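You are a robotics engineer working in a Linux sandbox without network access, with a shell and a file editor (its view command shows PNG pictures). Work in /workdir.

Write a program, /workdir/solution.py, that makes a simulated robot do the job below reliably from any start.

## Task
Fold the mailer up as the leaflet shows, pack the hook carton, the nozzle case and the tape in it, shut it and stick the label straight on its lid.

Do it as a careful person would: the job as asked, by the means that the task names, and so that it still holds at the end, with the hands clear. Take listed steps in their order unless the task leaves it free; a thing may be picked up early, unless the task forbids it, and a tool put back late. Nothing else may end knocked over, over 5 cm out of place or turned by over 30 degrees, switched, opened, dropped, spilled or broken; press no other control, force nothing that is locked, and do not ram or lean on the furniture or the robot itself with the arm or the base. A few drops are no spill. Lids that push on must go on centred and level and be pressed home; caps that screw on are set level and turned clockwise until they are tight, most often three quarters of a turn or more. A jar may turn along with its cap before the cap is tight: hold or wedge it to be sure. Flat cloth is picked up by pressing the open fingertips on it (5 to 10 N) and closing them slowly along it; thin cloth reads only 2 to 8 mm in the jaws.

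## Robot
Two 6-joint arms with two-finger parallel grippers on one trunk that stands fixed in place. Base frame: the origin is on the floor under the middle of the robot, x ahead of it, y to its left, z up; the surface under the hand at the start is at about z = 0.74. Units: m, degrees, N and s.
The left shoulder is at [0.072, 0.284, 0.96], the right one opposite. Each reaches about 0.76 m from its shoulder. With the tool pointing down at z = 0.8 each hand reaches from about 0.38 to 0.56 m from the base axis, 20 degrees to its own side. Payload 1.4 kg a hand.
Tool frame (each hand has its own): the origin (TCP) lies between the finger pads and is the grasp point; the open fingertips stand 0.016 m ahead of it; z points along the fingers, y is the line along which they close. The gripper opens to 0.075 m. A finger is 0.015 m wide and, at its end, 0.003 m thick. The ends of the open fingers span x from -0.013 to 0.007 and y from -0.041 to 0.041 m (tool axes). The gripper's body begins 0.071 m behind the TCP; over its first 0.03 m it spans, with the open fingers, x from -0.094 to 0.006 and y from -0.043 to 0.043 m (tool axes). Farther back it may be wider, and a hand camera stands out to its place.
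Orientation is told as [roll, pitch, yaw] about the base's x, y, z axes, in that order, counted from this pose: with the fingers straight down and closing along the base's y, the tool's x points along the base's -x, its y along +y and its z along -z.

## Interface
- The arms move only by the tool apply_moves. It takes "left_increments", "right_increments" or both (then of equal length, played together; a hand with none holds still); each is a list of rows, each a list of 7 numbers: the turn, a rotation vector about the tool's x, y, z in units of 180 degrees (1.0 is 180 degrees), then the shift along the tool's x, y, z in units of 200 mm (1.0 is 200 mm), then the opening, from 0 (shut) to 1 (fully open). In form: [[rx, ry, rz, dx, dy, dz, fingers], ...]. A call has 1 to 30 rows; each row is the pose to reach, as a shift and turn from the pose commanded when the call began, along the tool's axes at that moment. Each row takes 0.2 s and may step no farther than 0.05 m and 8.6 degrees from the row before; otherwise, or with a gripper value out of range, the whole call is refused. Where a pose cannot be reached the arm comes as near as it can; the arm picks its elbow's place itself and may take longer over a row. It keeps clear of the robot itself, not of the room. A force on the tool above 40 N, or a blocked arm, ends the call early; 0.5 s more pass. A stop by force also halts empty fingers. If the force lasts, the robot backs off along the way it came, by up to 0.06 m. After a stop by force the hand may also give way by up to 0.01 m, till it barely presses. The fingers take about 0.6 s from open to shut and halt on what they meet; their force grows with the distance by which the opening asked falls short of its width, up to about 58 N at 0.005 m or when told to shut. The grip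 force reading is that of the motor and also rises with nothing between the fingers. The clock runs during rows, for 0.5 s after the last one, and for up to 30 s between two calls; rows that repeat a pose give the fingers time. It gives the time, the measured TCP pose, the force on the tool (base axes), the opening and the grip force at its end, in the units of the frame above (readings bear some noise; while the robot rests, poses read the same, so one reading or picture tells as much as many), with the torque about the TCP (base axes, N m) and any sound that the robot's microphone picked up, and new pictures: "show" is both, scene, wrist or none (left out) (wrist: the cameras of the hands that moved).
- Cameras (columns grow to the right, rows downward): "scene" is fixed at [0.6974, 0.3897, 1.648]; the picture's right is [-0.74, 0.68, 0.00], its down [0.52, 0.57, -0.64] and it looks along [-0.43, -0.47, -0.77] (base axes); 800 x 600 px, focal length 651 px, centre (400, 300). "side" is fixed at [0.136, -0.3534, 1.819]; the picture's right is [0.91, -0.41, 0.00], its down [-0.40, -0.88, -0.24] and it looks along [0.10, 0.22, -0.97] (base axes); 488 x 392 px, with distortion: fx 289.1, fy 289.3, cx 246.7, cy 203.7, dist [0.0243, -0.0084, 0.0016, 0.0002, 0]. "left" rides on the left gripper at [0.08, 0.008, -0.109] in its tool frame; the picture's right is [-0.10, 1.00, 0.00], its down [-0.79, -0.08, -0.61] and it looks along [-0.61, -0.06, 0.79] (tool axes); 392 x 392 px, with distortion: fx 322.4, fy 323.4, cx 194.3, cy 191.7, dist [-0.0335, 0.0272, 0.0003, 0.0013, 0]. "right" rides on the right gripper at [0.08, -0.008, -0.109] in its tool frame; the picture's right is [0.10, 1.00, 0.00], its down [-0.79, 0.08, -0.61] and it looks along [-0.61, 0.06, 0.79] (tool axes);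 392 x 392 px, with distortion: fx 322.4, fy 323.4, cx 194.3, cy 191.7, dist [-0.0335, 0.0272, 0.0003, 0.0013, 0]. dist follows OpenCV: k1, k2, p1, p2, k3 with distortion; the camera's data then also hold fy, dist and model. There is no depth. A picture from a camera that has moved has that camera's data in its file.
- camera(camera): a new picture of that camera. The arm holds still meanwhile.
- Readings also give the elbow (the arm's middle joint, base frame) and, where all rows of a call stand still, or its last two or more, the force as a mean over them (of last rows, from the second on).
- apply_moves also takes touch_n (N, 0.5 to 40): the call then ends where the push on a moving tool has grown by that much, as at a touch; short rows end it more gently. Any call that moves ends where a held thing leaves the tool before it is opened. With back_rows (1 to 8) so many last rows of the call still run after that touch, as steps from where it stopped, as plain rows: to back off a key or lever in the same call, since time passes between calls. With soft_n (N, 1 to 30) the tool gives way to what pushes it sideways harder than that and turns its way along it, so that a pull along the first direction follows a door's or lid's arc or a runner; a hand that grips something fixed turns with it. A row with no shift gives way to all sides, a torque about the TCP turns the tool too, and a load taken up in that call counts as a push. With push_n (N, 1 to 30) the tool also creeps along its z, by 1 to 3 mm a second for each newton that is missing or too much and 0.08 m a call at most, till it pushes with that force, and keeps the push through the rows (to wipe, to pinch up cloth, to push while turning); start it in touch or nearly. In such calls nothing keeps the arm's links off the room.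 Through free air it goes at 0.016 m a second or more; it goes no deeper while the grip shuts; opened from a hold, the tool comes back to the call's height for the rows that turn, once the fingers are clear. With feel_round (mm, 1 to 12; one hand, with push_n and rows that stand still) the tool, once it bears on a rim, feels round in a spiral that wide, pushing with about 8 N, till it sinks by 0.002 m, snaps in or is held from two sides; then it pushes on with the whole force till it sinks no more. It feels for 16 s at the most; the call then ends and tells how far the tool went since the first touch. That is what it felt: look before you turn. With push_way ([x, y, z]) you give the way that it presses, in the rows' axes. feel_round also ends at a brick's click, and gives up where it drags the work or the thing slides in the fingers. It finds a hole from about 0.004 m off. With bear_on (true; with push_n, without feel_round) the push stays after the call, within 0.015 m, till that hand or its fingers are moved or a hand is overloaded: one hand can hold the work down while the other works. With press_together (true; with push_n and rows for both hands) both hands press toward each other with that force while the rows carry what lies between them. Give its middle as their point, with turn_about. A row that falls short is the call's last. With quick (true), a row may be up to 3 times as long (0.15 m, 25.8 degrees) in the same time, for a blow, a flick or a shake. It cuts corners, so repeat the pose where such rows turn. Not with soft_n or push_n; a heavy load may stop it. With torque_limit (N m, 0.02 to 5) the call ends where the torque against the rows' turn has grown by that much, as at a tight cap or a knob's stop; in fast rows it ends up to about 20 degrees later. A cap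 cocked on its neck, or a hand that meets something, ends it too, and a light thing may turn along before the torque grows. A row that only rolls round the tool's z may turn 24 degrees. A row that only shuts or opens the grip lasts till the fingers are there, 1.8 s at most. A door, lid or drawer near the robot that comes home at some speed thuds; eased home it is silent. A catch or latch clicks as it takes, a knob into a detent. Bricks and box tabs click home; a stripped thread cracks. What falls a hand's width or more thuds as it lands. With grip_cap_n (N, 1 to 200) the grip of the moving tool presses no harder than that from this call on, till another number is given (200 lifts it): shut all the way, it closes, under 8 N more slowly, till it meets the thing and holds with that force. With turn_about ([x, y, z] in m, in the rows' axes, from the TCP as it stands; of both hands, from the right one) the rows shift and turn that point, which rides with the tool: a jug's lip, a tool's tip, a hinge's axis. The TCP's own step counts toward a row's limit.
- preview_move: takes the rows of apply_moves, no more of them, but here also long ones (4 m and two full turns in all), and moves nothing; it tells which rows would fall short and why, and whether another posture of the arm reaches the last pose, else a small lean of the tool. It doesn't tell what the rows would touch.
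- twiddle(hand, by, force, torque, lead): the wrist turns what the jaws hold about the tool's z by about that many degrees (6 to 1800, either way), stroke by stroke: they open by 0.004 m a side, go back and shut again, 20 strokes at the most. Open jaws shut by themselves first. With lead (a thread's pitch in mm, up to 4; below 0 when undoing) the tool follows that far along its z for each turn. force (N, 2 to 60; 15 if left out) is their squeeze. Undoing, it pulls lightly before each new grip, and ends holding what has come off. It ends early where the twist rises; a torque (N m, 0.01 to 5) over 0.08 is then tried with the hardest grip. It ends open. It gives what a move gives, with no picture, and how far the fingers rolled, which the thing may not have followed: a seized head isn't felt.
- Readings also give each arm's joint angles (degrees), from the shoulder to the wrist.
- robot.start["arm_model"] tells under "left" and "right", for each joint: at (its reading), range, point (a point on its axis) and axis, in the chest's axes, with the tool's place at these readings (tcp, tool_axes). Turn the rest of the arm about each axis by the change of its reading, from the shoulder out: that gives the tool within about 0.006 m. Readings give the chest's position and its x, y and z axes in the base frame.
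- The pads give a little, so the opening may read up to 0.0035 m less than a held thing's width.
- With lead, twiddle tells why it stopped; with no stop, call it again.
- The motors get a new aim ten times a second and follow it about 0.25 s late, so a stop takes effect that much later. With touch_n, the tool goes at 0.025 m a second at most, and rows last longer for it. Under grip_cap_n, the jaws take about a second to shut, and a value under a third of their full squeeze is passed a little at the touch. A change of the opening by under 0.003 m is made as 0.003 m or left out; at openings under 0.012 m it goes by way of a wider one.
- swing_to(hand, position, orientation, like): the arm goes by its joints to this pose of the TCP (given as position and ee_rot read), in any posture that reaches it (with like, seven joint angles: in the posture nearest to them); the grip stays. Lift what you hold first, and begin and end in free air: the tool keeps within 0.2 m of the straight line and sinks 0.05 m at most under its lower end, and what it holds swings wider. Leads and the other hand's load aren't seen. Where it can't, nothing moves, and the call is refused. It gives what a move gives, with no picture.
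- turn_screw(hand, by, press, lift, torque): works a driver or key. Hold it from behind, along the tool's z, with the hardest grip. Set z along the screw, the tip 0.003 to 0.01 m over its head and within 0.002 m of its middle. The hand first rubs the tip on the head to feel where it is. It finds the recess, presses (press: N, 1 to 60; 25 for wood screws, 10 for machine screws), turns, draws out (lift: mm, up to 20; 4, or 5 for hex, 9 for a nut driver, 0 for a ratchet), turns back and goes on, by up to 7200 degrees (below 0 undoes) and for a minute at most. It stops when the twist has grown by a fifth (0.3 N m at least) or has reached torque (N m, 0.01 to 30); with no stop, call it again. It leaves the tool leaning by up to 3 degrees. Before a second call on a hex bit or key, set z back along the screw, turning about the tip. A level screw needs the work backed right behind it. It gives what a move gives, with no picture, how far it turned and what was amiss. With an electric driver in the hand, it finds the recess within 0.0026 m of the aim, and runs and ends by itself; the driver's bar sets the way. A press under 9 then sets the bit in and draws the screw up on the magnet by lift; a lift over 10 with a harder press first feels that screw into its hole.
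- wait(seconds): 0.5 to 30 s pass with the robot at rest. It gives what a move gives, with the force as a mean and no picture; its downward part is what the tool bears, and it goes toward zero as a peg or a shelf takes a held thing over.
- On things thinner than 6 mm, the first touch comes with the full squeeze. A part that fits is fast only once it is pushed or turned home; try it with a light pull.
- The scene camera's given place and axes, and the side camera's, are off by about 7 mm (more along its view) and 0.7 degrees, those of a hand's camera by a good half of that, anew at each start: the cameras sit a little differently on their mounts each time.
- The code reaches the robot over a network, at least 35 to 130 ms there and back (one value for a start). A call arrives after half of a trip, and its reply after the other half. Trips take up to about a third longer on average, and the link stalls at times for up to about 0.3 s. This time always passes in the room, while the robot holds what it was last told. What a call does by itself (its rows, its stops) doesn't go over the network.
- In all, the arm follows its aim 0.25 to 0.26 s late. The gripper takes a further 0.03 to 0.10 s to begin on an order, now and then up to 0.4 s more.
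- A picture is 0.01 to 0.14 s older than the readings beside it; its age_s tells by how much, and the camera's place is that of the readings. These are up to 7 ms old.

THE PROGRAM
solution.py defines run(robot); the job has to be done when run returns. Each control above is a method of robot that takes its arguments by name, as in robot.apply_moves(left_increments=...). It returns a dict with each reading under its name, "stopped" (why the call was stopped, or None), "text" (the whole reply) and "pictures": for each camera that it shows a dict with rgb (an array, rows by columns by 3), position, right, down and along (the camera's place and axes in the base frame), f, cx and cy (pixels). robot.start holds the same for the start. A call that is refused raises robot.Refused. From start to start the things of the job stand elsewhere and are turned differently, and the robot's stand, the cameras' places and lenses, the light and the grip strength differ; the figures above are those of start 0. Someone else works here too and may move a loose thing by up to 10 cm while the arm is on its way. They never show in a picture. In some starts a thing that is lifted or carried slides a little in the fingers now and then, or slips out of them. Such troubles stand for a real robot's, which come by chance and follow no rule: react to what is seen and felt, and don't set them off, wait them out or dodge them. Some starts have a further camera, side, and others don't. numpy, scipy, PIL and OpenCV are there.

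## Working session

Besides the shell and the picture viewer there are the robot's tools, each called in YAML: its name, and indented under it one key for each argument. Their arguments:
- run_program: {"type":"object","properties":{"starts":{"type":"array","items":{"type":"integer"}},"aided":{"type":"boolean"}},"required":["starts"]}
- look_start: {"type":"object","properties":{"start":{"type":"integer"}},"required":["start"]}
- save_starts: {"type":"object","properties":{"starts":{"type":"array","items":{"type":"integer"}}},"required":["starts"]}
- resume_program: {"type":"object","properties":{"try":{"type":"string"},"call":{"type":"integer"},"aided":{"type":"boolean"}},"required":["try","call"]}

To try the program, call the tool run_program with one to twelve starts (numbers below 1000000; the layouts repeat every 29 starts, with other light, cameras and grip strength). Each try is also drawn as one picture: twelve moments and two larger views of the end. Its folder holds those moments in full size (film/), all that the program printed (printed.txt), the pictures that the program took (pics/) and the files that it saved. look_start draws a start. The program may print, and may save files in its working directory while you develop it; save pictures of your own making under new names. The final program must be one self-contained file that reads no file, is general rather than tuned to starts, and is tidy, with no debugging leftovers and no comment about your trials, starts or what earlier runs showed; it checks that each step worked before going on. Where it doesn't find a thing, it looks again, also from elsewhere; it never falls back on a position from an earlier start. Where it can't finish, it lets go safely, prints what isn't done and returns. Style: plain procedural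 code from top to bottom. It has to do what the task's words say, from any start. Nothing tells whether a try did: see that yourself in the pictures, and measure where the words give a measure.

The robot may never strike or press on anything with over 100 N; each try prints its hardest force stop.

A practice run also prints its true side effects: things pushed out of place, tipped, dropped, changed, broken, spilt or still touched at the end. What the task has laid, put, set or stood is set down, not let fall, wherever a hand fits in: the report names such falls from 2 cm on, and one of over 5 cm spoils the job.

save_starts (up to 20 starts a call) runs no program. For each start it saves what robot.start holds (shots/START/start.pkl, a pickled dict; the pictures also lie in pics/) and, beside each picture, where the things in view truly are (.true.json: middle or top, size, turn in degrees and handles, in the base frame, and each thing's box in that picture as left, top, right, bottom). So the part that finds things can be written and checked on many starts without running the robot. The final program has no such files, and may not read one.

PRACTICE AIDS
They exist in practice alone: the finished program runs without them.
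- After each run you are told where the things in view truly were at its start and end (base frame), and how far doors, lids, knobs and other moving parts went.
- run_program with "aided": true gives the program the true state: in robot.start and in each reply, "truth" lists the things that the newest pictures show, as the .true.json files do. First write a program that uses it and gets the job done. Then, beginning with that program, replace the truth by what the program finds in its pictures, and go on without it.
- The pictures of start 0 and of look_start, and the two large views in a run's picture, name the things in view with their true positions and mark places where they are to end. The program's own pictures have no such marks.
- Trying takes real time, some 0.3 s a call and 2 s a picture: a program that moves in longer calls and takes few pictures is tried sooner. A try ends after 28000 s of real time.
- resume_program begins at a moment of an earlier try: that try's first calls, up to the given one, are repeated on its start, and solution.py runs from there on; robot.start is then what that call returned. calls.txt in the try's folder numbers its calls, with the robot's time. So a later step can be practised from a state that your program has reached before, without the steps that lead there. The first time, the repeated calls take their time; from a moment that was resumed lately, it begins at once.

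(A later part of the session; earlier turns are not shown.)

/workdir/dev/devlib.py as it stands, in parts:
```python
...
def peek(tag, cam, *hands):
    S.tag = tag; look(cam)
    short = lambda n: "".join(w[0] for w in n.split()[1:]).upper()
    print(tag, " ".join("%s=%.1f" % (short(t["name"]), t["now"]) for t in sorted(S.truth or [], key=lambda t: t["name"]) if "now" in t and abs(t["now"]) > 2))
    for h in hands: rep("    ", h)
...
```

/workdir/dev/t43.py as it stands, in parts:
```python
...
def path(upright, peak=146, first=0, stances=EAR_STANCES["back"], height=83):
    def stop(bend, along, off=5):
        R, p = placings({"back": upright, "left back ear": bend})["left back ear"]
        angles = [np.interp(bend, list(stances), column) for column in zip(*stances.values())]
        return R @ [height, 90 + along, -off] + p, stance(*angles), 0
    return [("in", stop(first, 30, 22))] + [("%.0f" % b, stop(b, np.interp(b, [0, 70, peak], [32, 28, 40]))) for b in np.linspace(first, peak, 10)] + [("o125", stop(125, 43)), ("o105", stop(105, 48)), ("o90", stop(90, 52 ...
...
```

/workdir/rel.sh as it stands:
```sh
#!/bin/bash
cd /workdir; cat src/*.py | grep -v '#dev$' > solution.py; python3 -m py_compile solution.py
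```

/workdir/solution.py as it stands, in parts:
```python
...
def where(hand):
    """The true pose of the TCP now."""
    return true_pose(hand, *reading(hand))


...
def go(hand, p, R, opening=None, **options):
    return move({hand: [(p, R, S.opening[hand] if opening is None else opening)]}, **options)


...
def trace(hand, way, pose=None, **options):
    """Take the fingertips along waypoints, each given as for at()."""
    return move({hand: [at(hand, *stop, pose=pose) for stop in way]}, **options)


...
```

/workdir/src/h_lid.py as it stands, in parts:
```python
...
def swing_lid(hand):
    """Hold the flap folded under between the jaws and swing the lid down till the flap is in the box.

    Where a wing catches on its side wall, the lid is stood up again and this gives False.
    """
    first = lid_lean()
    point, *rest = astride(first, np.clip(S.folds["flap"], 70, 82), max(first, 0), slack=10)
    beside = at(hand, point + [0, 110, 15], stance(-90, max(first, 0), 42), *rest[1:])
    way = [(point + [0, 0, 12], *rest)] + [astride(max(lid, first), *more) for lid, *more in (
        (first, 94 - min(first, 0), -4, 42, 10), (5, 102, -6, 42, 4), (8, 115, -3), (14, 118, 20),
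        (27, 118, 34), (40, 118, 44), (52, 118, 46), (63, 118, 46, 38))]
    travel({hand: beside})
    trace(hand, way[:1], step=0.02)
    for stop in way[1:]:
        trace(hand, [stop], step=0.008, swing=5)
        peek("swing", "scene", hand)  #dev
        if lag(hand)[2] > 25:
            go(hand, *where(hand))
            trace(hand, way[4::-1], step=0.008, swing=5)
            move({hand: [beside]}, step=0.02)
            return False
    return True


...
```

```bash
cd /workdir; cat runs/171*/out.txt | sed -E 's/ (BW|FW|[LR]IW|[LR]WT|[LR]OW|RFE)=[0-9.]+//g; s/ rot \[[^]]*\]//' | awk '!s[$0]++' | cut -c1-170
```

```text
ROOM left [-1]
squeezed LLW=144.5 L=-20.8
     l tip [ 63.8  57.4 113.4] lag [-1.5  1.4 -1.1] F [-5.   1.9  1.2] op 17.2 
see_lid:2 c203 t775 (431 1 -1) moved 3 -3 -0 err [ 0.3 -0.5  0.1] tilt 2.1 sh 0.98 lid=-20/-19 LW=80/78
wide search, share 0.09
run:15 c215 t789 (385 -26 -11) moved -46 -28 -10 err [0.4 1.5 0.1] tilt 0.7 sh 0.97 
run:18 c232 t806 (417 -24 -16) moved -4 1 1 err [-0.2  1.5  0. ] tilt 0.3 sh 1.00 
packed tape 0.74 [ -8.4 -50.3]
  items  hook 9 51 11 y-0 t0 nozz 2 6 11 y-0 t0 tape -8 -53 11 y-35 t0
clear_for_lid:3 c241 t818 (417 -24 -16) moved 0 -0 -0 err [-0.4  1.2  0.3] tilt 0.3 sh 1.00 flap=72/72
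packed hook carton 0.66 [11.5 53.4]
  items  hook 8 51 11 y0 t0 nozz 1 6 11 y0 t0 tape -26 -55 11 y-34 t0
packed nozzle case 0.63 [4.6 5.5]
packed tape 0.81 [-24.2 -52.9]
in core r tip [-23.5 -54.7  16.8] lag [ 0.7 -1.8  1.8] F [0.3 2.3 0.9] op 0.0 
drawn r tip [  0.  -50.   14.6] lag [-0.8 -2.2 -0.4] F [-0.3  2.3 -0.2] op 0.0 
clear_for_lid:3 c251 t829 (417 -24 -16) moved 0 0 -0 err [-0.3  1.2  0.3] tilt 0.3 sh 1.00 
packed hook carton 0.66 [ 9.6 52.8]
  items  hook 8 51 11 y0 t0 nozz 1 6 11 y0 t0 tape -11 -52 11 y-31 t0
packed nozzle case 0.65 [2.7 5. ]
packed tape 0.86 [-10.2 -50.9]
see_lid:2 c256 t834 (417 -25 -16) moved 1 -0 -0 err [0.5 1.  0.2] tilt 0.6 sh 0.99 lid=-20/-19 flap=69/72 LW=80 RW=85/83
swing LLW=77.2 L=-16.7 RLW=83.0 TF=116.5
     r tip [ 72.9  -0.  163.6] lag [-1.8 -0.   2.8] F [-5.5 -5.1  0.4] op 52.8 
swing LLW=77.2 L=-3.0 RLW=83.0 TF=112.3
     r tip [ 31.    0.5 157.5] lag [3.  0.5 0.7] F [4.  2.7 2.6] op 48.1 
swing LLW=77.2 L=3.2 RLW=83.0 TF=119.3
     r tip [ 23.8   0.6 149.8] lag [-0.1  0.6  3. ] F [0.7 0.1 3.5] op 41.1 
swing LLW=77.2 L=11.2 RLW=83.0 TF=127.6
     r tip [ 13.1  -0.4 146.6] lag [-2.7 -0.4 -0.8] F [0.3 1.8 0.8] op 41.3 
swing LLW=77.1 L=16.6 RLW=83.0 TF=136.2
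     r tip [  3.9  -0.4 143.5] lag [ 5.5 -0.4  6.4] F [3.5 3.2 3.2] op 41.3 
swing LLW=77.5 L=20.6 RLW=83.0 TF=143.7
     r tip [ -2.8  -0.7 139.9] lag [13.  -0.7 18.2] F [ 1.8 -2.6  8.9] op 41.9 
swing LLW=77.3 L=20.9 RLW=83.0 TF=151.0
     r tip [  0.    0.4 138.8] lag [23.4  0.4 35.4] F [ 4.1 -1.7 14.8] op 40.6 
STOP stopped in row 7 (right hand): the arm was blocked; the commanded pose
SHORT stopped in row 7 (right hand): the arm was blocked; the commanded pose is now the measured one []
wide search, share 0.62
close:4 c282 t868 (416 -26 -15) moved -1 -1 1 err [-0.2  0.2  0.1] tilt 0.4 sh 0.99 lid=2/1 flap=83/86 LT=81/95 LI=99/85
lean l tip [-16.6  88.6  45.8] lag [ 28.2 -12.8  23.1] F [-1.1  1.6 19.5] op 8.8 
see_lid:2 c297 t884 (404 2 -0) moved -1 -3 -0 err [-0.9  0.5 -0. ] tilt 0.5 sh 0.91 lid=-0/-0 flap=87/99 LT=81/95 LI=99/86
squeezed LFE=89.5 LLW=77.2 RLW=165.2 TF=85.4
     r tip [ 52.4 -61.2 112.6] lag [ 0.4 -5.2 -2.9] F [-3.1 -0.9  0.6] op 9.1 
see_lid:2 c308 t900 (404 2 -0) moved 0 0 0 err [-0.5  0.6 -0. ] tilt 0.3 sh 0.92 lid=-3 LT=81/95 LI=99/86 RW=92/91
lean r tip [  1.  -98.6  38.9] lag [35.3 20.5 25.7] F [-3.4  0.9 20.6] op 8.6 
see_lid:2 c326 t918 (421 -4 1) moved 16 -4 1 err [-1.1 -0.3  0.1] tilt 1.1 sh 0.96 lid=-2/-2 LT=81/94
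squeezed LLW=164.8 L=-2.1 RLW=90.8 TF=85.4
     l tip [ 52.4  56.5 114.9] lag [-0.9  0.5 -0.7] F [-2.6  1.1  0.6] op 9.6 
see_lid:2 c337 t934 (422 -5 1) moved 1 -1 -0 err [-0.9 -0.3 -0.1] tilt 1.0 sh 0.95 lid=-1/-2 LW=90/89 LT=81/94
clear_for_lid:3 c352 t952 (439 -30 -17) moved 21 -4 -0 err [-2.3  0.6  0. ] tilt 0.7 sh 1.00 LT=81/94
packed hook carton 0.51 [ 9.4 57.4]
  items  hook 8 52 11 y0 t0 nozz 1 5 11 y0 t0 tape -12 -52 11 y-31 t0
packed nozzle case 0.66 [3.4 9.4]
packed tape 0.39 [ -8.  -48.5]
see_lid:2 c357 t957 (439 -30 -17) moved 1 0 0 err [-1.7  0.6  0.1] tilt 0.6 sh 0.97 lid=-1/-2 flap=83/85 LW=94/89 LT=81/94 RW=91/91
swing LLW=88.9 RLW=90.7 TF=101.8
     r tip [ 43.   -2.4 166.5] lag [ 2.5 -2.4 -0.6] F [ 0.6 -0.2  0.8] op 53.0 
swing LLW=88.8 L=5.2 RLW=90.7 TF=108.0
     r tip [ 31.1  -1.1 156.7] lag [ 3.1 -1.1 -0.1] F [-2.4 -4.3 -0.8] op 48.1 
swing LLW=88.8 L=8.1 RLW=90.7 TF=120.6
     r tip [ 25.8  -1.1 145.5] lag [ 2.  -1.1 -1.3] F [-2.3 -2.   0.4] op 41.1 
swing LLW=88.8 L=12.8 RLW=90.7 TF=129.4
     r tip [ 18.4  -2.  143.7] lag [ 2.7 -2.  -3.7] F [2.6 4.1 0.5] op 41.3 
swing LLW=88.8 L=24.4 RLW=90.7 TF=130.6
     r tip [  3.3  -2.4 134.7] lag [ 4.9 -2.4 -2.4] F [1.3 3.6 0.7] op 41.3 
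swing LLW=88.8 L=36.4 RLW=90.7 TF=129.5
     r tip [ -9.3  -3.3 122.5] lag [ 6.5 -3.3  0.8] F [1.1 2.4 2.4] op 41.3 
swing LLW=88.8 L=47.6 RLW=90.7 TF=128.8
     r tip [-16.3  -2.5 106.1] lag [ 7.1 -2.5  2.7] F [ 0.2 -0.4  5.1] op 38.5 
swing LLW=88.8 L=59.5 RLW=90.7 TF=129.5
     r tip [-18.7  -2.6  92.3] lag [ 8.3 -2.6  3.5] F [-1.5 -1.6  1.5] op 35.6 
72 LLW=88.8 L=70.4 RLW=90.7 TF=103.8
     r tip [-38.2  -0.3  87.7] lag [ 9.7 -0.3  0.9] F [-1.  -1.7  1.7] op 44.7 
home LLW=89.1 L=91.4 RLW=90.7 TF=88.2
     r tip [-41.7  -1.   63.3] lag [11.2 -1.   3.9] F [-1.9 -0.4  9.5] op 44.7 
close:15 c390 t989 (439 -31 -17) moved -0 -0 0 err [-0.2 -0.5 -0.2] tilt 0.8 sh 0.97 lid=85/91 LT=81/94 LI=98/86
```

```bash
cd /workdir && python - <<'E'
import sys; sys.path.insert(0,'dev'); from sub import sub
sub('h_lid.py', '''            trace(hand, way[4::-1], step=0.008, swing=5)
''', '''            go(hand, *where(hand))
            trace(hand, way[4::-1], step=0.008, swing=5)
''')
E
./rel.sh && rm -rf src_172 && cp -r src src_172 && grep -c "#dev\|rep(\|peek(" solution.py; python -m pyflakes solution.py 2>&1 | head; sed -n '/^def swing_lid/,/^def press_lid/p' solution.py
```

```text
0
python3.13: No module named pyflakes
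def swing_lid(hand):
    """Hold the flap folded under between the jaws and swing the lid down till the flap is in the box.

    Where a wing catches on its side wall, the lid is stood up again and this gives False.
    """
    first = lid_lean()
    point, *rest = astride(first, np.clip(S.folds["flap"], 70, 82), max(first, 0), slack=10)
    beside = at(hand, point + [0, 110, 15], stance(-90, max(first, 0), 42), *rest[1:])
    way = [(point + [0, 0, 12], *rest)] + [astride(max(lid, first), *more) for lid, *more in (
        (first, 94 - min(first, 0), -4, 42, 10), (5, 102, -6, 42, 4), (8, 115, -3), (14, 118, 20),
        (27, 118, 34), (40, 118, 44), (52, 118, 46), (63, 118, 46, 38))]
    travel({hand: beside})
    trace(hand, way[:1], step=0.02)
    for stop in way[1:]:
        trace(hand, [stop], step=0.008, swing=5)
        if lag(hand)[2] > 25:
            go(hand, *where(hand))
            trace(hand, way[4::-1], step=0.008, swing=5)
            move({hand: [beside]}, step=0.02)
            return False
    return True


def press_lid(hand):
```

run_program:
  starts: [225,226,227,228,229,230,231,232,233,234,235,237]

```text
start 225: the program ran to its end; ended at 994 s after 732 calls; force stops 1, the hardest at 40 N; side effects: order label is still touched; picture: runs/172_start225/film.png
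truly, at the start (base frame, m): mailer middle [0.434, 0.075, 0.741], turned -85.0 degrees; hook carton middle [0.64, -0.216, 0.752], turned -39.0 degrees; mailer inside top [0.438, 0.075, 0.743], turned -85.0 degrees; nozzle case middle [0.585, -0.275, 0.752], turned -49.0 degrees; tape middle [0.53, -0.333, 0.752], turned 137.0 degrees; label middle [0.414, 0.471, 0.815], turned -95.0 degrees; mailer left front ear middle [0.34, 0.181, 0.741], turned to -0.0 degrees (shut 90.0, open 0.0); mailer front wall middle [0.348, 0.068, 0.741], turned to 0.0 degrees (shut 90.0, open 0.0); mailer left outer wall middle [0.423, 0.2, 0.741], turned to -0.0 degrees (shut 90.0, open 0.0); mailer left wall top middle [0.421, 0.236, 0.741], turned to 0.0 degrees (shut 90.0, open 0.0); mailer right front ear middle [0.358, -0.046, 0.741], turned to -0.0 degrees (shut 90.0, open 0.0); mailer left inner wall middle [0.418, 0.271, 0.741], turned to 0.0 degrees (shut 90.0, open 0.0); mailer left back ear middle [0.509, 0.195, 0.741], turned to 0.0 degrees (shut 90.0, open 0.0); mailer back wall middle [0.52, 0.082, 0.741], turned to -0.0 degrees (shut 90.0, open 0.0); mailer right outer wall middle [0.444, -0.051, 0.741], turned to -0.0 degrees (shut 90.0, open 0.0); mailer right wall top middle [0.447, -0.087, 0.741], turned to 0.0 degrees (shut 90.0, open 0.0)
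truly, at the end (base frame, m): label middle [-0.154, 0.448, 0.891], turned -58.0 degrees; mailer right wall top middle [0.389, -0.105, 0.807], turned to 82.6 degrees (shut 90.0, open 0.0); mailer right outer wall middle [0.388, -0.108, 0.774], turned to 89.6 degrees (shut 90.0, open 0.0); mailer right inner wall middle [0.39, -0.101, 0.775], turned to 96.7 degrees (shut 90.0, open 0.0); order tray middle [0.585, -0.275, 0.746], turned -43.0 degrees; mailer lid middle [0.417, -0.019, 0.804], turned to 91.3 degrees (shut 90.0, open 0.0); mailer front wall middle [0.365, -0.002, 0.774], turned to 89.2 degrees (shut 90.0, open 0.0)
truly, parts that move: mailer left front ear turns from 90 (shut) to 0 (open) degrees: -0 at the start, -0 to 141.6 on the way, 89.5 at the end; mailer front wall turns from 90 (shut) to 0 (open) degrees: 0 at the start, -0.4 to 111.4 on the way, 89.2 at the end; mailer left outer wall turns from 90 (shut) to 0 (open) degrees: -0 at the start, -0 to 90.6 on the way, 89.6 at the end; mailer left wall top turns from 90 (shut) to 0 (open) degrees: 0 at the start, 0 to 98.8 on the way, 82.1 at the end; mailer right front ear turns from 90 (shut) to 0 (open) degrees: -0 at the start, -0 to 137.2 on the way, 89.5 at the end; mailer left inner wall turns from 90 (shut) to 0 (open) degrees: 0 at the start, 0 to 109.6 on the way, 97.2 at the end; mailer left back ear turns from 90 (shut) to 0 (open) degrees: 0 at the start, 0 to 136 on the way, 89.5 at the end; mailer back wall turns from 90 (shut) to 0 (open) degrees: -0 at the start, -0 to 138.9 on the way, 91.1 at the end
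Stopped: the label is not found. Not done: labelling.

start 226: the program ran to its end; ended at 973 s after 667 calls; force stops 9, the hardest at 67 N; side effects: none; picture: runs/172_start226/film.png
truly, at the start (base frame, m): mailer middle [0.306, 0.07, 0.741], turned -89.0 degrees; hook carton middle [0.439, -0.322, 0.752], turned 88.0 degrees; mailer inside top [0.31, 0.07, 0.743], turned -89.0 degrees; nozzle case middle [0.518, -0.33, 0.752], turned 78.0 degrees; tape middle [0.598, -0.338, 0.752], turned -96.0 degrees; label middle [0.335, 0.407, 0.815], turned -71.0 degrees; mailer back wall middle [0.393, 0.071, 0.741], turned to -0.0 degrees (shut 90.0, open 0.0); mailer front wall middle [0.22, 0.068, 0.741], turned to 0.0 degrees (shut 90.0, open 0.0); mailer left outer wall middle [0.303, 0.196, 0.741], turned to -0.0 degrees (shut 90.0, open 0.0); mailer left back ear middle [0.389, 0.185, 0.741], turned to 0.0 degrees (shut 90.0, open 0.0); mailer left front ear middle [0.218, 0.182, 0.741], turned to -0.0 degrees (shut 90.0, open 0.0); mailer left wall top middle [0.303, 0.231, 0.741], turned to 0.0 degrees (shut 90.0, open 0.0); mailer right outer wall middle [0.309, -0.056, 0.741], turned to -0.0 degrees (shut 90.0, open 0.0); mailer right back ear middle [0.393, -0.042, 0.741], turned to 0.0 degrees (shut 90.0, open 0.0); mailer lid middle [0.477, 0.073, 0.741], turned to -0.0 degrees (shut 90.0, open 0.0); mailer right front ear middle [0.223, -0.046, 0.741], turned to -0.0 degrees (shut 90.0, open 0.0)
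truly, at the end (base frame, m): label middle [0.43, -0.032, 0.806], turned -109.0 degrees; label feeder middle [0.372, 0.42, 0.777], turned -71.0 degrees; order tray middle [0.518, -0.33, 0.746], turned 84.0 degrees
truly, parts that move: mailer back wall turns from 90 (shut) to 0 (open) degrees: -0 at the start, -0 to 139 on the way, 91.1 at the end; mailer front wall turns from 90 (shut) to 0 (open) degrees: 0 at the start, -0.4 to 113.2 on the way, 89.3 at the end; mailer left outer wall turns from 90 (shut) to 0 (open) degrees: -0 at the start, -0 to 90.4 on the way, 89.6 at the end; mailer left back ear turns from 90 (shut) to 0 (open) degrees: 0 at the start, 0 to 141.8 on the way, 89.5 at the end; mailer left front ear turns from 90 (shut) to 0 (open) degrees: -0 at the start, -0 to 141.3 on the way, 89.5 at the end; mailer left wall top turns from 90 (shut) to 0 (open) degrees: 0 at the start, -0.1 to 98 on the way, 81.8 at the end; mailer right outer wall turns from 90 (shut) to 0 (open) degrees: -0 at the start, -0 to 90.6 on the way, 89.6 at the end; mailer right back ear turns from 90 (shut) to 0 (open) degrees: 0 at the start, -14.4 to 134.3 on the way, 89.5 at the end
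The mailer is folded, packed, shut and labelled.

start 227: the program ran to its end; ended at 984 s after 696 calls; force stops 0; side effects: none; picture: runs/172_start227/film.png
truly, at the start (base frame, m): mailer middle [0.354, -0.053, 0.741], turned -110.0 degrees; hook carton middle [0.34, -0.386, 0.752], turned 97.0 degrees; mailer inside top [0.358, -0.055, 0.743], turned -110.0 degrees; nozzle case middle [0.42, -0.382, 0.752], turned 87.0 degrees; tape middle [0.5, -0.378, 0.752], turned -87.0 degrees; label middle [0.428, 0.386, 0.815], turned -114.0 degrees; mailer front wall middle [0.273, -0.024, 0.741], turned to 0.0 degrees (shut 90.0, open 0.0); mailer left front ear middle [0.312, 0.082, 0.741], turned to -0.0 degrees (shut 90.0, open 0.0); mailer left outer wall middle [0.396, 0.065, 0.741], turned to -0.0 degrees (shut 90.0, open 0.0); mailer left wall top middle [0.409, 0.099, 0.741], turned to 0.0 degrees (shut 90.0, open 0.0); mailer right front ear middle [0.235, -0.132, 0.741], turned to -0.0 degrees (shut 90.0, open 0.0); mailer left inner wall middle [0.42, 0.132, 0.741], turned to 0.0 degrees (shut 90.0, open 0.0); mailer back wall middle [0.436, -0.083, 0.741], turned to -0.0 degrees (shut 90.0, open 0.0); mailer left back ear middle [0.472, 0.025, 0.741], turned to 0.0 degrees (shut 90.0, open 0.0); mailer right outer wall middle [0.311, -0.172, 0.741], turned to -0.0 degrees (shut 90.0, open 0.0); mailer right wall top middle [0.299, -0.206, 0.741], turned to 0.0 degrees (shut 90.0, open 0.0)
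truly, at the end (base frame, m): label middle [0.418, -0.058, 0.806], turned -104.0 degrees; order tray middle [0.42, -0.382, 0.746], turned 93.0 degrees; mailer right wall top middle [0.4, -0.129, 0.807], turned to 82.9 degrees (shut 90.0, open 0.0); mailer right outer wall middle [0.399, -0.132, 0.774], turned to 89.6 degrees (shut 90.0, open 0.0); mailer right inner wall middle [0.401, -0.125, 0.775], turned to 96.4 degrees (shut 90.0, open 0.0); mailer right lid wing middle [0.403, -0.122, 0.78], turned to 89.1 degrees (shut 90.0, open 0.0); mailer lid middle [0.423, -0.042, 0.804], turned to 91.5 degrees (shut 90.0, open 0.0); mailer front wall middle [0.37, -0.028, 0.774], turned to 89.3 degrees (shut 90.0, open 0.0); mailer back wall middle [0.474, -0.055, 0.774], turned to 91.1 degrees (shut 90.0, open 0.0)
truly, parts that move: mailer front wall turns from 90 (shut) to 0 (open) degrees: 0 at the start, 0 to 112.2 on the way, 89.3 at the end; mailer left front ear turns from 90 (shut) to 0 (open) degrees: -0 at the start, -0 to 140.8 on the way, 89.5 at the end; mailer left outer wall turns from 90 (shut) to 0 (open) degrees: -0 at the start, -0 to 92.4 on the way, 89.7 at the end; mailer left wall top turns from 90 (shut) to 0 (open) degrees: 0 at the start, 0 to 99.1 on the way, 80.2 at the end; mailer right front ear turns from 90 (shut) to 0 (open) degrees: -0 at the start, -0 to 141 on the way, 89.5 at the end; mailer left inner wall turns from 90 (shut) to 0 (open) degrees: 0 at the start, 0 to 111.1 on the way, 99.1 at the end; mailer back wall turns from 90 (shut) to 0 (open) degrees: -0 at the start, -0 to 138.9 on the way, 91.1 at the end; mailer left back ear turns from 90 (shut) to 0 (open) degrees: 0 at the start, 0 to 134.2 on the way, 89.5 at the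 end
The mailer is folded, packed, shut and labelled.

start 228: the program ran to its end; ended at 924 s after 655 calls; force stops 0; side effects: none; picture: runs/172_start228/film.png
truly, at the start (base frame, m): mailer middle [0.3, -0.015, 0.741], turned -96.0 degrees; hook carton middle [0.365, -0.471, 0.752], turned -153.0 degrees; mailer inside top [0.304, -0.016, 0.743], turned -96.0 degrees; nozzle case middle [0.334, -0.398, 0.752], turned -163.0 degrees; tape middle [0.302, -0.324, 0.752], turned 23.0 degrees; label middle [0.37, 0.38, 0.815], turned -97.0 degrees; mailer front wall middle [0.214, -0.006, 0.741], turned to 0.0 degrees (shut 90.0, open 0.0); mailer left front ear middle [0.228, 0.107, 0.741], turned to -0.0 degrees (shut 90.0, open 0.0); mailer back wall middle [0.386, -0.025, 0.741], turned to -0.0 degrees (shut 90.0, open 0.0); mailer left outer wall middle [0.313, 0.11, 0.741], turned to -0.0 degrees (shut 90.0, open 0.0); mailer right front ear middle [0.202, -0.119, 0.741], turned to -0.0 degrees (shut 90.0, open 0.0); mailer right outer wall middle [0.286, -0.141, 0.741], turned to -0.0 degrees (shut 90.0, open 0.0); mailer left wall top middle [0.317, 0.145, 0.741], turned to 0.0 degrees (shut 90.0, open 0.0); mailer left back ear middle [0.397, 0.088, 0.741], turned to 0.0 degrees (shut 90.0, open 0.0); mailer right back ear middle [0.372, -0.138, 0.741], turned to 0.0 degrees (shut 90.0, open 0.0); mailer right wall top middle [0.282, -0.176, 0.741], turned to 0.0 degrees (shut 90.0, open 0.0)
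truly, at the end (base frame, m): label middle [0.413, -0.039, 0.806], turned -102.0 degrees; order tray middle [0.334, -0.398, 0.746], turned -157.0 degrees; mailer right wall top middle [0.397, -0.109, 0.807], turned to 80.1 degrees (shut 90.0, open 0.0); mailer right outer wall middle [0.396, -0.113, 0.774], turned to 89.7 degrees (shut 90.0, open 0.0); mailer right inner wall middle [0.398, -0.106, 0.776], turned to 99.1 degrees (shut 90.0, open 0.0); mailer lid middle [0.417, -0.021, 0.804], turned to 91.4 degrees (shut 90.0, open 0.0); mailer front wall middle [0.363, -0.01, 0.774], turned to 89.3 degrees (shut 90.0, open 0.0)
truly, parts that move: mailer front wall turns from 90 (shut) to 0 (open) degrees: 0 at the start, -0.1 to 112.8 on the way, 89.3 at the end; mailer left front ear turns from 90 (shut) to 0 (open) degrees: -0 at the start, -0 to 138 on the way, 89.5 at the end; mailer back wall turns from 90 (shut) to 0 (open) degrees: -0 at the start, -0.1 to 140.6 on the way, 91.1 at the end; mailer left outer wall turns from 90 (shut) to 0 (open) degrees: -0 at the start, -0 to 91.7 on the way, 89.6 at the end; mailer right front ear turns from 90 (shut) to 0 (open) degrees: -0 at the start, -0 to 139.7 on the way, 89.5 at the end; mailer right outer wall turns from 90 (shut) to 0 (open) degrees: -0 at the start, -0 to 92.5 on the way, 89.7 at the end; mailer left wall top turns from 90 (shut) to 0 (open) degrees: 0 at the start, 0 to 98.5 on the way, 81.5 at the end; mailer left back ear turns from 90 (shut) to 0 (open) degrees: 0 at the start, -1.1 to 132.7 on the way, 89.5 at the end
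The mailer is folded, packed, shut and labelled.

start 229: the program ran to its end; ended at 945 s after 706 calls; force stops 1, the hardest at 40 N; side effects: none; picture: runs/172_start229/film.png
truly, at the start (base frame, m): mailer middle [0.412, 0.009, 0.741], turned -106.0 degrees; hook carton middle [0.422, -0.289, 0.752], turned 48.0 degrees; mailer inside top [0.416, 0.008, 0.743], turned -106.0 degrees; nozzle case middle [0.477, -0.347, 0.752], turned 38.0 degrees; tape middle [0.533, -0.404, 0.752], turned -136.0 degrees; label middle [0.461, 0.378, 0.815], turned -75.0 degrees; mailer right inner wall middle [0.358, -0.18, 0.741], turned to 0.0 degrees (shut 90.0, open 0.0); mailer right wall top middle [0.368, -0.146, 0.741], turned to 0.0 degrees (shut 90.0, open 0.0); mailer right outer wall middle [0.378, -0.112, 0.741], turned to -0.0 degrees (shut 90.0, open 0.0); mailer right front ear middle [0.299, -0.077, 0.741], turned to -0.0 degrees (shut 90.0, open 0.0); mailer right back ear middle [0.463, -0.123, 0.741], turned to 0.0 degrees (shut 90.0, open 0.0); label feeder middle [0.497, 0.387, 0.777], turned -75.0 degrees; order tray middle [0.477, -0.347, 0.746], turned 44.0 degrees; mailer right lid wing middle [0.548, -0.139, 0.741], turned to 0.0 degrees (shut 90.0, open 0.0); mailer front wall middle [0.329, 0.033, 0.741], turned to 0.0 degrees (shut 90.0, open 0.0); mailer back wall middle [0.495, -0.014, 0.741], turned to -0.0 degrees (shut 90.0, open 0.0)
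truly, at the end (base frame, m): label middle [0.422, -0.052, 0.806], turned -106.0 degrees; order tray middle [0.477, -0.347, 0.746], turned 44.0 degrees; mailer right wall top middle [0.4, -0.12, 0.807], turned to 84.9 degrees (shut 90.0, open 0.0); mailer right outer wall middle [0.399, -0.123, 0.774], turned to 89.6 degrees (shut 90.0, open 0.0); mailer right inner wall middle [0.401, -0.117, 0.775], turned to 94.5 degrees (shut 90.0, open 0.0); label feeder middle [0.497, 0.388, 0.777], turned -75.0 degrees; mailer lid middle [0.427, -0.034, 0.804], turned to 91.5 degrees (shut 90.0, open 0.0); mailer front wall middle [0.375, -0.018, 0.774], turned to 89.3 degrees (shut 90.0, open 0.0); mailer back wall middle [0.478, -0.05, 0.774], turned to 91.1 degrees (shut 90.0, open 0.0)
truly, parts that move: mailer right inner wall turns from 90 (shut) to 0 (open) degrees: 0 at the start, -0.1 to 109.4 on the way, 94.5 at the end; mailer right wall top turns from 90 (shut) to 0 (open) degrees: 0 at the start, -0.1 to 98.6 on the way, 84.9 at the end; mailer right outer wall turns from 90 (shut) to 0 (open) degrees: -0 at the start, -0 to 91.2 on the way, 89.6 at the end; mailer right front ear turns from 90 (shut) to 0 (open) degrees: -0 at the start, -0 to 139.2 on the way, 89.5 at the end; mailer right back ear turns from 90 (shut) to 0 (open) degrees: 0 at the start, -13.1 to 134.7 on the way, 89.5 at the end; mailer right lid wing turns from 90 (shut) to 0 (open) degrees: 0 at the start, -32.2 to 164.5 on the way, 89.3 at the end; mailer front wall turns from 90 (shut) to 0 (open) degrees: 0 at the start, -0.1 to 114 on the way, 89.3 at the end; mailer back wall turns from 90 (shut) to 0 (open) degrees: -0 at the start, -0 to 139 on the way, 91.1 at the end
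The mailer is folded, packed, shut and labelled.

start 230: the program ran to its end; ended at 933 s after 688 calls; force stops 0; side effects: none; picture: runs/172_start230/film.png
truly, at the start (base frame, m): mailer middle [0.309, -0.046, 0.741], turned -94.0 degrees; hook carton middle [0.555, -0.405, 0.752], turned -151.0 degrees; mailer inside top [0.313, -0.046, 0.743], turned -94.0 degrees; nozzle case middle [0.522, -0.332, 0.752], turned -161.0 degrees; tape middle [0.488, -0.259, 0.752], turned 25.0 degrees; label middle [0.332, 0.389, 0.815], turned -97.0 degrees; mailer left front ear middle [0.231, 0.073, 0.741], turned to -0.0 degrees (shut 90.0, open 0.0); mailer left outer wall middle [0.316, 0.08, 0.741], turned to -0.0 degrees (shut 90.0, open 0.0); mailer left wall top middle [0.319, 0.116, 0.741], turned to 0.0 degrees (shut 90.0, open 0.0); mailer front wall middle [0.223, -0.041, 0.741], turned to 0.0 degrees (shut 90.0, open 0.0); mailer left inner wall middle [0.321, 0.151, 0.741], turned to 0.0 degrees (shut 90.0, open 0.0); mailer left back ear middle [0.401, 0.062, 0.741], turned to 0.0 degrees (shut 90.0, open 0.0); mailer back wall middle [0.395, -0.051, 0.741], turned to -0.0 degrees (shut 90.0, open 0.0); mailer right front ear middle [0.217, -0.154, 0.741], turned to -0.0 degrees (shut 90.0, open 0.0); mailer right outer wall middle [0.301, -0.172, 0.741], turned to -0.0 degrees (shut 90.0, open 0.0); mailer left lid wing middle [0.486, 0.049, 0.741], turned to 0.0 degrees (shut 90.0, open 0.0)
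truly, at the end (base frame, m): label middle [0.417, -0.034, 0.806], turned -105.0 degrees; label feeder middle [0.37, 0.386, 0.777], turned -97.0 degrees; order tray middle [0.522, -0.332, 0.746], turned -155.0 degrees; mailer right wall top middle [0.398, -0.104, 0.807], turned to 81.8 degrees (shut 90.0, open 0.0); mailer right outer wall middle [0.397, -0.107, 0.774], turned to 89.6 degrees (shut 90.0, open 0.0); mailer right inner wall middle [0.399, -0.1, 0.776], turned to 97.5 degrees (shut 90.0, open 0.0); mailer lid middle [0.423, -0.017, 0.804], turned to 91.4 degrees (shut 90.0, open 0.0); mailer front wall middle [0.37, -0.003, 0.774], turned to 89.3 degrees (shut 90.0, open 0.0); mailer back wall middle [0.474, -0.032, 0.774], turned to 91.1 degrees (shut 90.0, open 0.0); mailer left wall top middle [0.446, 0.07, 0.807], turned to 79.9 degrees (shut 90.0, open 0.0)
truly, parts that move: mailer left front ear turns from 90 (shut) to 0 (open) degrees: -0 at the start, -0 to 140.9 on the way, 89.5 at the end; mailer left outer wall turns from 90 (shut) to 0 (open) degrees: -0 at the start, -0 to 90.9 on the way, 89.7 at the end; mailer left wall top turns from 90 (shut) to 0 (open) degrees: 0 at the start, 0 to 97.6 on the way, 79.9 at the end; mailer front wall turns from 90 (shut) to 0 (open) degrees: 0 at the start, -0.5 to 112.5 on the way, 89.3 at the end; mailer left inner wall turns from 90 (shut) to 0 (open) degrees: 0 at the start, 0 to 107.3 on the way, 99.4 at the end; mailer left back ear turns from 90 (shut) to 0 (open) degrees: 0 at the start, -0.7 to 134.8 on the way, 89.5 at the end; mailer back wall turns from 90 (shut) to 0 (open) degrees: -0 at the start, -0 to 138.8 on the way, 91.1 at the end; mailer right front ear turns from 90 (shut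) to 0 (open) degrees: -0 at the start, -0 to 139.2 on the way, 89.5 at the end
The mailer is folded, packed, shut and labelled.

start 231: the program ran to its end; ended at 971 s after 692 calls; force stops 0; side effects: none; picture: runs/172_start231/film.png
truly, at the start (base frame, m): mailer middle [0.33, 0.002, 0.741], turned -86.0 degrees; hook carton middle [0.574, -0.285, 0.752], turned -83.0 degrees; mailer inside top [0.334, 0.002, 0.743], turned -86.0 degrees; nozzle case middle [0.494, -0.289, 0.752], turned -93.0 degrees; tape middle [0.414, -0.293, 0.752], turned 93.0 degrees; label middle [0.349, 0.374, 0.815], turned -88.0 degrees; mailer front wall middle [0.244, -0.004, 0.741], turned to 0.0 degrees (shut 90.0, open 0.0); mailer left front ear middle [0.237, 0.109, 0.741], turned to -0.0 degrees (shut 90.0, open 0.0); mailer left outer wall middle [0.321, 0.127, 0.741], turned to -0.0 degrees (shut 90.0, open 0.0); mailer left wall top middle [0.319, 0.163, 0.741], turned to 0.0 degrees (shut 90.0, open 0.0); mailer back wall middle [0.416, 0.007, 0.741], turned to -0.0 degrees (shut 90.0, open 0.0); mailer left back ear middle [0.407, 0.121, 0.741], turned to 0.0 degrees (shut 90.0, open 0.0); mailer left inner wall middle [0.316, 0.198, 0.741], turned to 0.0 degrees (shut 90.0, open 0.0); mailer right front ear middle [0.252, -0.118, 0.741], turned to -0.0 degrees (shut 90.0, open 0.0); mailer right outer wall middle [0.338, -0.124, 0.741], turned to -0.0 degrees (shut 90.0, open 0.0); mailer right back ear middle [0.422, -0.106, 0.741], turned to 0.0 degrees (shut 90.0, open 0.0)
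truly, at the end (base frame, m): label middle [0.429, -0.021, 0.806], turned -104.0 degrees; order tray middle [0.494, -0.289, 0.746], turned -87.0 degrees; mailer right wall top middle [0.408, -0.09, 0.807], turned to 83.3 degrees (shut 90.0, open 0.0); mailer right outer wall middle [0.407, -0.093, 0.774], turned to 89.6 degrees (shut 90.0, open 0.0); mailer right inner wall middle [0.409, -0.086, 0.775], turned to 96.1 degrees (shut 90.0, open 0.0); label feeder middle [0.388, 0.376, 0.777], turned -89.0 degrees; mailer lid middle [0.432, -0.003, 0.804], turned to 91.4 degrees (shut 90.0, open 0.0); mailer front wall middle [0.379, 0.011, 0.774], turned to 89.3 degrees (shut 90.0, open 0.0)
truly, parts that move: mailer front wall turns from 90 (shut) to 0 (open) degrees: 0 at the start, -0.4 to 113 on the way, 89.3 at the end; mailer left front ear turns from 90 (shut) to 0 (open) degrees: -0 at the start, -0 to 140.4 on the way, 89.5 at the end; mailer left outer wall turns from 90 (shut) to 0 (open) degrees: -0 at the start, -0 to 90.4 on the way, 89.6 at the end; mailer left wall top turns from 90 (shut) to 0 (open) degrees: 0 at the start, 0 to 98.8 on the way, 80.6 at the end; mailer back wall turns from 90 (shut) to 0 (open) degrees: -0 at the start, -0 to 139.2 on the way, 91.1 at the end; mailer left back ear turns from 90 (shut) to 0 (open) degrees: 0 at the start, -1.2 to 140.2 on the way, 89.5 at the end; mailer left inner wall turns from 90 (shut) to 0 (open) degrees: 0 at the start, -0.1 to 111.6 on the way, 98.7 at the end; mailer right front ear turns from 90 (shut) to 0 (open) degrees: -0 at the start, -0 to 136.8 on the way, 89.5 at the end
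The mailer is folded, packed, shut and labelled.

start 232: the program ran to its end; ended at 936 s after 691 calls; force stops 0; side effects: none; picture: runs/172_start232/film.png
truly, at the start (base frame, m): mailer middle [0.306, -0.111, 0.741], turned -69.0 degrees; hook carton middle [0.336, -0.546, 0.752], turned 154.0 degrees; mailer inside top [0.31, -0.11, 0.743], turned -69.0 degrees; nozzle case middle [0.375, -0.477, 0.752], turned 144.0 degrees; tape middle [0.415, -0.407, 0.752], turned -30.0 degrees; label middle [0.34, 0.285, 0.815], turned -98.0 degrees; mailer left outer wall middle [0.26, 0.006, 0.741], turned to -0.0 degrees (shut 90.0, open 0.0); mailer left wall top middle [0.247, 0.04, 0.741], turned to 0.0 degrees (shut 90.0, open 0.0); mailer left back ear middle [0.344, 0.026, 0.741], turned to 0.0 degrees (shut 90.0, open 0.0); mailer left front ear middle [0.185, -0.036, 0.741], turned to -0.0 degrees (shut 90.0, open 0.0); mailer left inner wall middle [0.234, 0.073, 0.741], turned to 0.0 degrees (shut 90.0, open 0.0); mailer right front ear middle [0.268, -0.248, 0.741], turned to -0.0 degrees (shut 90.0, open 0.0); mailer back wall middle [0.387, -0.08, 0.741], turned to -0.0 degrees (shut 90.0, open 0.0); mailer front wall middle [0.226, -0.142, 0.741], turned to 0.0 degrees (shut 90.0, open 0.0); mailer right inner wall middle [0.377, -0.295, 0.741], turned to 0.0 degrees (shut 90.0, open 0.0); mailer right wall top middle [0.365, -0.262, 0.741], turned to 0.0 degrees (shut 90.0, open 0.0)
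truly, at the end (base frame, m): label middle [0.417, -0.102, 0.806], turned -107.0 degrees; order tray middle [0.375, -0.477, 0.746], turned 150.0 degrees; label feeder middle [0.379, 0.279, 0.777], turned -98.0 degrees; mailer right wall top middle [0.396, -0.168, 0.807], turned to 82.4 degrees (shut 90.0, open 0.0); mailer right outer wall middle [0.395, -0.172, 0.774], turned to 89.6 degrees (shut 90.0, open 0.0); mailer right inner wall middle [0.398, -0.165, 0.775], turned to 96.9 degrees (shut 90.0, open 0.0); mailer right lid wing middle [0.4, -0.161, 0.78], turned to 89.1 degrees (shut 90.0, open 0.0); mailer lid middle [0.424, -0.083, 0.804], turned to 91.5 degrees (shut 90.0, open 0.0); mailer front wall middle [0.372, -0.066, 0.774], turned to 89.3 degrees (shut 90.0, open 0.0); mailer back wall middle [0.474, -0.098, 0.774], turned to 91.1 degrees (shut 90.0, open 0.0); mailer left wall top middle [0.451, 0.004, 0.807], turned to 80.0 degrees (shut 90.0, open 0.0)
truly, parts that move: mailer left outer wall turns from 90 (shut) to 0 (open) degrees: -0 at the start, -0 to 91.9 on the way, 89.7 at the end; mailer left wall top turns from 90 (shut) to 0 (open) degrees: 0 at the start, 0 to 99 on the way, 80 at the end; mailer left back ear turns from 90 (shut) to 0 (open) degrees: 0 at the start, 0 to 138 on the way, 89.5 at the end; mailer left front ear turns from 90 (shut) to 0 (open) degrees: -0 at the start, -0 to 140.3 on the way, 89.5 at the end; mailer left inner wall turns from 90 (shut) to 0 (open) degrees: 0 at the start, 0 to 111.7 on the way, 99.3 at the end; mailer right front ear turns from 90 (shut) to 0 (open) degrees: -0 at the start, -0 to 139.3 on the way, 89.5 at the end; mailer back wall turns from 90 (shut) to 0 (open) degrees: -0 at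 the start, -0 to 139.3 on the way, 91.1 at the end; mailer front wall turns from 90 (shut) to 0 (open) degrees: 0 at the start, -0.4 to 111.7 on the way, 89.3 at the end
The mailer is folded, packed, shut and labelled.

start 233: the program ran to its end; ended at 951 s after 707 calls; force stops 0; side effects: none; picture: runs/172_start233/film.png
truly, at the start (base frame, m): mailer middle [0.438, -0.13, 0.741], turned -101.0 degrees; hook carton middle [0.455, -0.489, 0.752], turned 142.0 degrees; mailer inside top [0.441, -0.13, 0.743], turned -101.0 degrees; nozzle case middle [0.508, -0.429, 0.752], turned 132.0 degrees; tape middle [0.562, -0.37, 0.752], turned -42.0 degrees; label middle [0.423, 0.315, 0.815], turned -117.0 degrees; mailer right inner wall middle [0.399, -0.323, 0.741], turned to 0.0 degrees (shut 90.0, open 0.0); mailer left front ear middle [0.377, -0.001, 0.741], turned to -0.0 degrees (shut 90.0, open 0.0); mailer right wall top middle [0.406, -0.288, 0.741], turned to 0.0 degrees (shut 90.0, open 0.0); mailer right outer wall middle [0.413, -0.253, 0.741], turned to -0.0 degrees (shut 90.0, open 0.0); mailer front wall middle [0.353, -0.113, 0.741], turned to 0.0 degrees (shut 90.0, open 0.0); mailer right front ear middle [0.332, -0.224, 0.741], turned to -0.0 degrees (shut 90.0, open 0.0); order tray middle [0.508, -0.429, 0.746], turned 138.0 degrees; mailer left outer wall middle [0.462, -0.006, 0.741], turned to -0.0 degrees (shut 90.0, open 0.0); mailer left wall top middle [0.469, 0.029, 0.741], turned to 0.0 degrees (shut 90.0, open 0.0); mailer right back ear middle [0.499, -0.258, 0.741], turned to 0.0 degrees (shut 90.0, open 0.0)
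truly, at the end (base frame, m): label middle [0.412, -0.092, 0.806], turned -105.0 degrees; mailer right wall top middle [0.395, -0.163, 0.807], turned to 80.0 degrees (shut 90.0, open 0.0); mailer right outer wall middle [0.394, -0.166, 0.774], turned to 89.7 degrees (shut 90.0, open 0.0); mailer right inner wall middle [0.396, -0.159, 0.776], turned to 99.2 degrees (shut 90.0, open 0.0); mailer right lid wing middle [0.399, -0.156, 0.78], turned to 89.1 degrees (shut 90.0, open 0.0); order tray middle [0.508, -0.429, 0.746], turned 138.0 degrees; mailer lid middle [0.419, -0.076, 0.804], turned to 91.5 degrees (shut 90.0, open 0.0); mailer front wall middle [0.366, -0.062, 0.774], turned to 89.3 degrees (shut 90.0, open 0.0); mailer back wall middle [0.47, -0.09, 0.774], turned to 91.1 degrees (shut 90.0, open 0.0); mailer left wall top middle [0.441, 0.011, 0.807], turned to 80.7 degrees (shut 90.0, open 0.0)
truly, parts that move: mailer right inner wall turns from 90 (shut) to 0 (open) degrees: 0 at the start, -0.1 to 110.2 on the way, 99.2 at the end; mailer left front ear turns from 90 (shut) to 0 (open) degrees: -0 at the start, -0 to 139.6 on the way, 89.5 at the end; mailer right wall top turns from 90 (shut) to 0 (open) degrees: 0 at the start, 0 to 98.9 on the way, 80 at the end; mailer right outer wall turns from 90 (shut) to 0 (open) degrees: -0 at the start, -0 to 92.6 on the way, 89.7 at the end; mailer front wall turns from 90 (shut) to 0 (open) degrees: 0 at the start, -0.1 to 113.5 on the way, 89.3 at the end; mailer right front ear turns from 90 (shut) to 0 (open) degrees: -0 at the start, -0 to 141.1 on the way, 89.5 at the end; mailer left outer wall turns from 90 (shut) to 0 (open) degrees: -0 at the start, -0 to 90.9 on the way, 89.6 at the end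; mailer left wall top turns from 90 (shut) to 0 (open) degrees: 0 at the start, 0 to 99.1 on the way, 80.7 at the end
The mailer is folded, packed, shut and labelled.

start 234: the program ran to its end; ended at 874 s after 625 calls; force stops 0; side effects: none; picture: runs/172_start234/film.png
truly, at the start (base frame, m): mailer middle [0.318, -0.106, 0.741], turned -92.0 degrees; hook carton middle [0.529, -0.416, 0.752], turned -64.0 degrees; mailer inside top [0.322, -0.106, 0.743], turned -92.0 degrees; nozzle case middle [0.455, -0.446, 0.752], turned -74.0 degrees; tape middle [0.381, -0.476, 0.752], turned 112.0 degrees; label middle [0.363, 0.265, 0.815], turned -107.0 degrees; mailer left front ear middle [0.237, 0.011, 0.741], turned to -0.0 degrees (shut 90.0, open 0.0); mailer left outer wall middle [0.322, 0.02, 0.741], turned to -0.0 degrees (shut 90.0, open 0.0); mailer left wall top middle [0.324, 0.056, 0.741], turned to 0.0 degrees (shut 90.0, open 0.0); mailer right inner wall middle [0.311, -0.303, 0.741], turned to 0.0 degrees (shut 90.0, open 0.0); mailer front wall middle [0.232, -0.103, 0.741], turned to 0.0 degrees (shut 90.0, open 0.0); mailer left inner wall middle [0.325, 0.091, 0.741], turned to 0.0 degrees (shut 90.0, open 0.0); order tray middle [0.455, -0.446, 0.746], turned -68.0 degrees; mailer left back ear middle [0.407, 0.004, 0.741], turned to 0.0 degrees (shut 90.0, open 0.0); mailer right wall top middle [0.312, -0.268, 0.741], turned to 0.0 degrees (shut 90.0, open 0.0); mailer back wall middle [0.404, -0.109, 0.741], turned to -0.0 degrees (shut 90.0, open 0.0)
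truly, at the end (base frame, m): label middle [0.414, -0.105, 0.806], turned -107.0 degrees; mailer right wall top middle [0.393, -0.174, 0.807], turned to 82.2 degrees (shut 90.0, open 0.0); order tray middle [0.455, -0.446, 0.746], turned -68.0 degrees; mailer right outer wall middle [0.392, -0.177, 0.774], turned to 89.6 degrees (shut 90.0, open 0.0); label feeder middle [0.402, 0.254, 0.777], turned -109.0 degrees; mailer right inner wall middle [0.394, -0.17, 0.775], turned to 97.1 degrees (shut 90.0, open 0.0); mailer right lid wing middle [0.396, -0.167, 0.78], turned to 89.1 degrees (shut 90.0, open 0.0); mailer lid middle [0.419, -0.087, 0.804], turned to 91.4 degrees (shut 90.0, open 0.0); mailer front wall middle [0.366, -0.072, 0.774], turned to 89.3 degrees (shut 90.0, open 0.0); mailer back wall middle [0.47, -0.103, 0.774], turned to 91.1 degrees (shut 90.0, open 0.0); mailer left wall top middle [0.444, -0.001, 0.807], turned to 81.8 degrees (shut 90.0, open 0.0); mailer left inner wall middle [0.443, -0.005, 0.776], turned to 97.5 degrees (shut 90.0, open 0.0)
truly, parts that move: mailer left front ear turns from 90 (shut) to 0 (open) degrees: -0 at the start, -0 to 141.8 on the way, 89.5 at the end; mailer left outer wall turns from 90 (shut) to 0 (open) degrees: -0 at the start, -0 to 92.2 on the way, 89.6 at the end; mailer left wall top turns from 90 (shut) to 0 (open) degrees: 0 at the start, 0 to 98.7 on the way, 81.8 at the end; mailer right inner wall turns from 90 (shut) to 0 (open) degrees: 0 at the start, -0.1 to 108.6 on the way, 97.1 at the end; mailer front wall turns from 90 (shut) to 0 (open) degrees: 0 at the start, 0 to 113.2 on the way, 89.3 at the end; mailer left inner wall turns from 90 (shut) to 0 (open) degrees: 0 at the start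, 0 to 111 on the way, 97.5 at the end; mailer left back ear turns from 90 (shut) to 0 (open) degrees: 0 at the start, 0 to 136.3 on the way, 89.5 at the end; mailer right wall top turns from 90 (shut) to 0 (open) degrees: 0 at the start, -0.1 to 99 on the way, 82.2 at the end
The mailer is folded, packed, shut and labelled.

start 235: the program ran to its end; ended at 911 s after 665 calls; force stops 0; side effects: none; picture: runs/172_start235/film.png
truly, at the start (base frame, m): mailer middle [0.383, 0.001, 0.741], turned -93.0 degrees; hook carton middle [0.496, -0.471, 0.752], turned -171.0 degrees; mailer inside top [0.387, 0.0, 0.743], turned -93.0 degrees; nozzle case middle [0.489, -0.391, 0.752], turned 179.0 degrees; tape middle [0.483, -0.311, 0.752], turned 5.0 degrees; label middle [0.387, 0.372, 0.815], turned -120.0 degrees; mailer front wall middle [0.297, 0.005, 0.741], turned to 0.0 degrees (shut 90.0, open 0.0); mailer right inner wall middle [0.373, -0.196, 0.741], turned to 0.0 degrees (shut 90.0, open 0.0); mailer right wall top middle [0.375, -0.161, 0.741], turned to 0.0 degrees (shut 90.0, open 0.0); mailer left front ear middle [0.303, 0.118, 0.741], turned to -0.0 degrees (shut 90.0, open 0.0); mailer right outer wall middle [0.377, -0.125, 0.741], turned to -0.0 degrees (shut 90.0, open 0.0); mailer right front ear middle [0.292, -0.109, 0.741], turned to -0.0 degrees (shut 90.0, open 0.0); mailer left outer wall middle [0.389, 0.126, 0.741], turned to -0.0 degrees (shut 90.0, open 0.0); mailer right back ear middle [0.462, -0.117, 0.741], turned to 0.0 degrees (shut 90.0, open 0.0); mailer left wall top middle [0.39, 0.162, 0.741], turned to 0.0 degrees (shut 90.0, open 0.0); mailer back wall middle [0.469, -0.003, 0.741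], turned to -0.0 degrees (shut 90.0, open 0.0)
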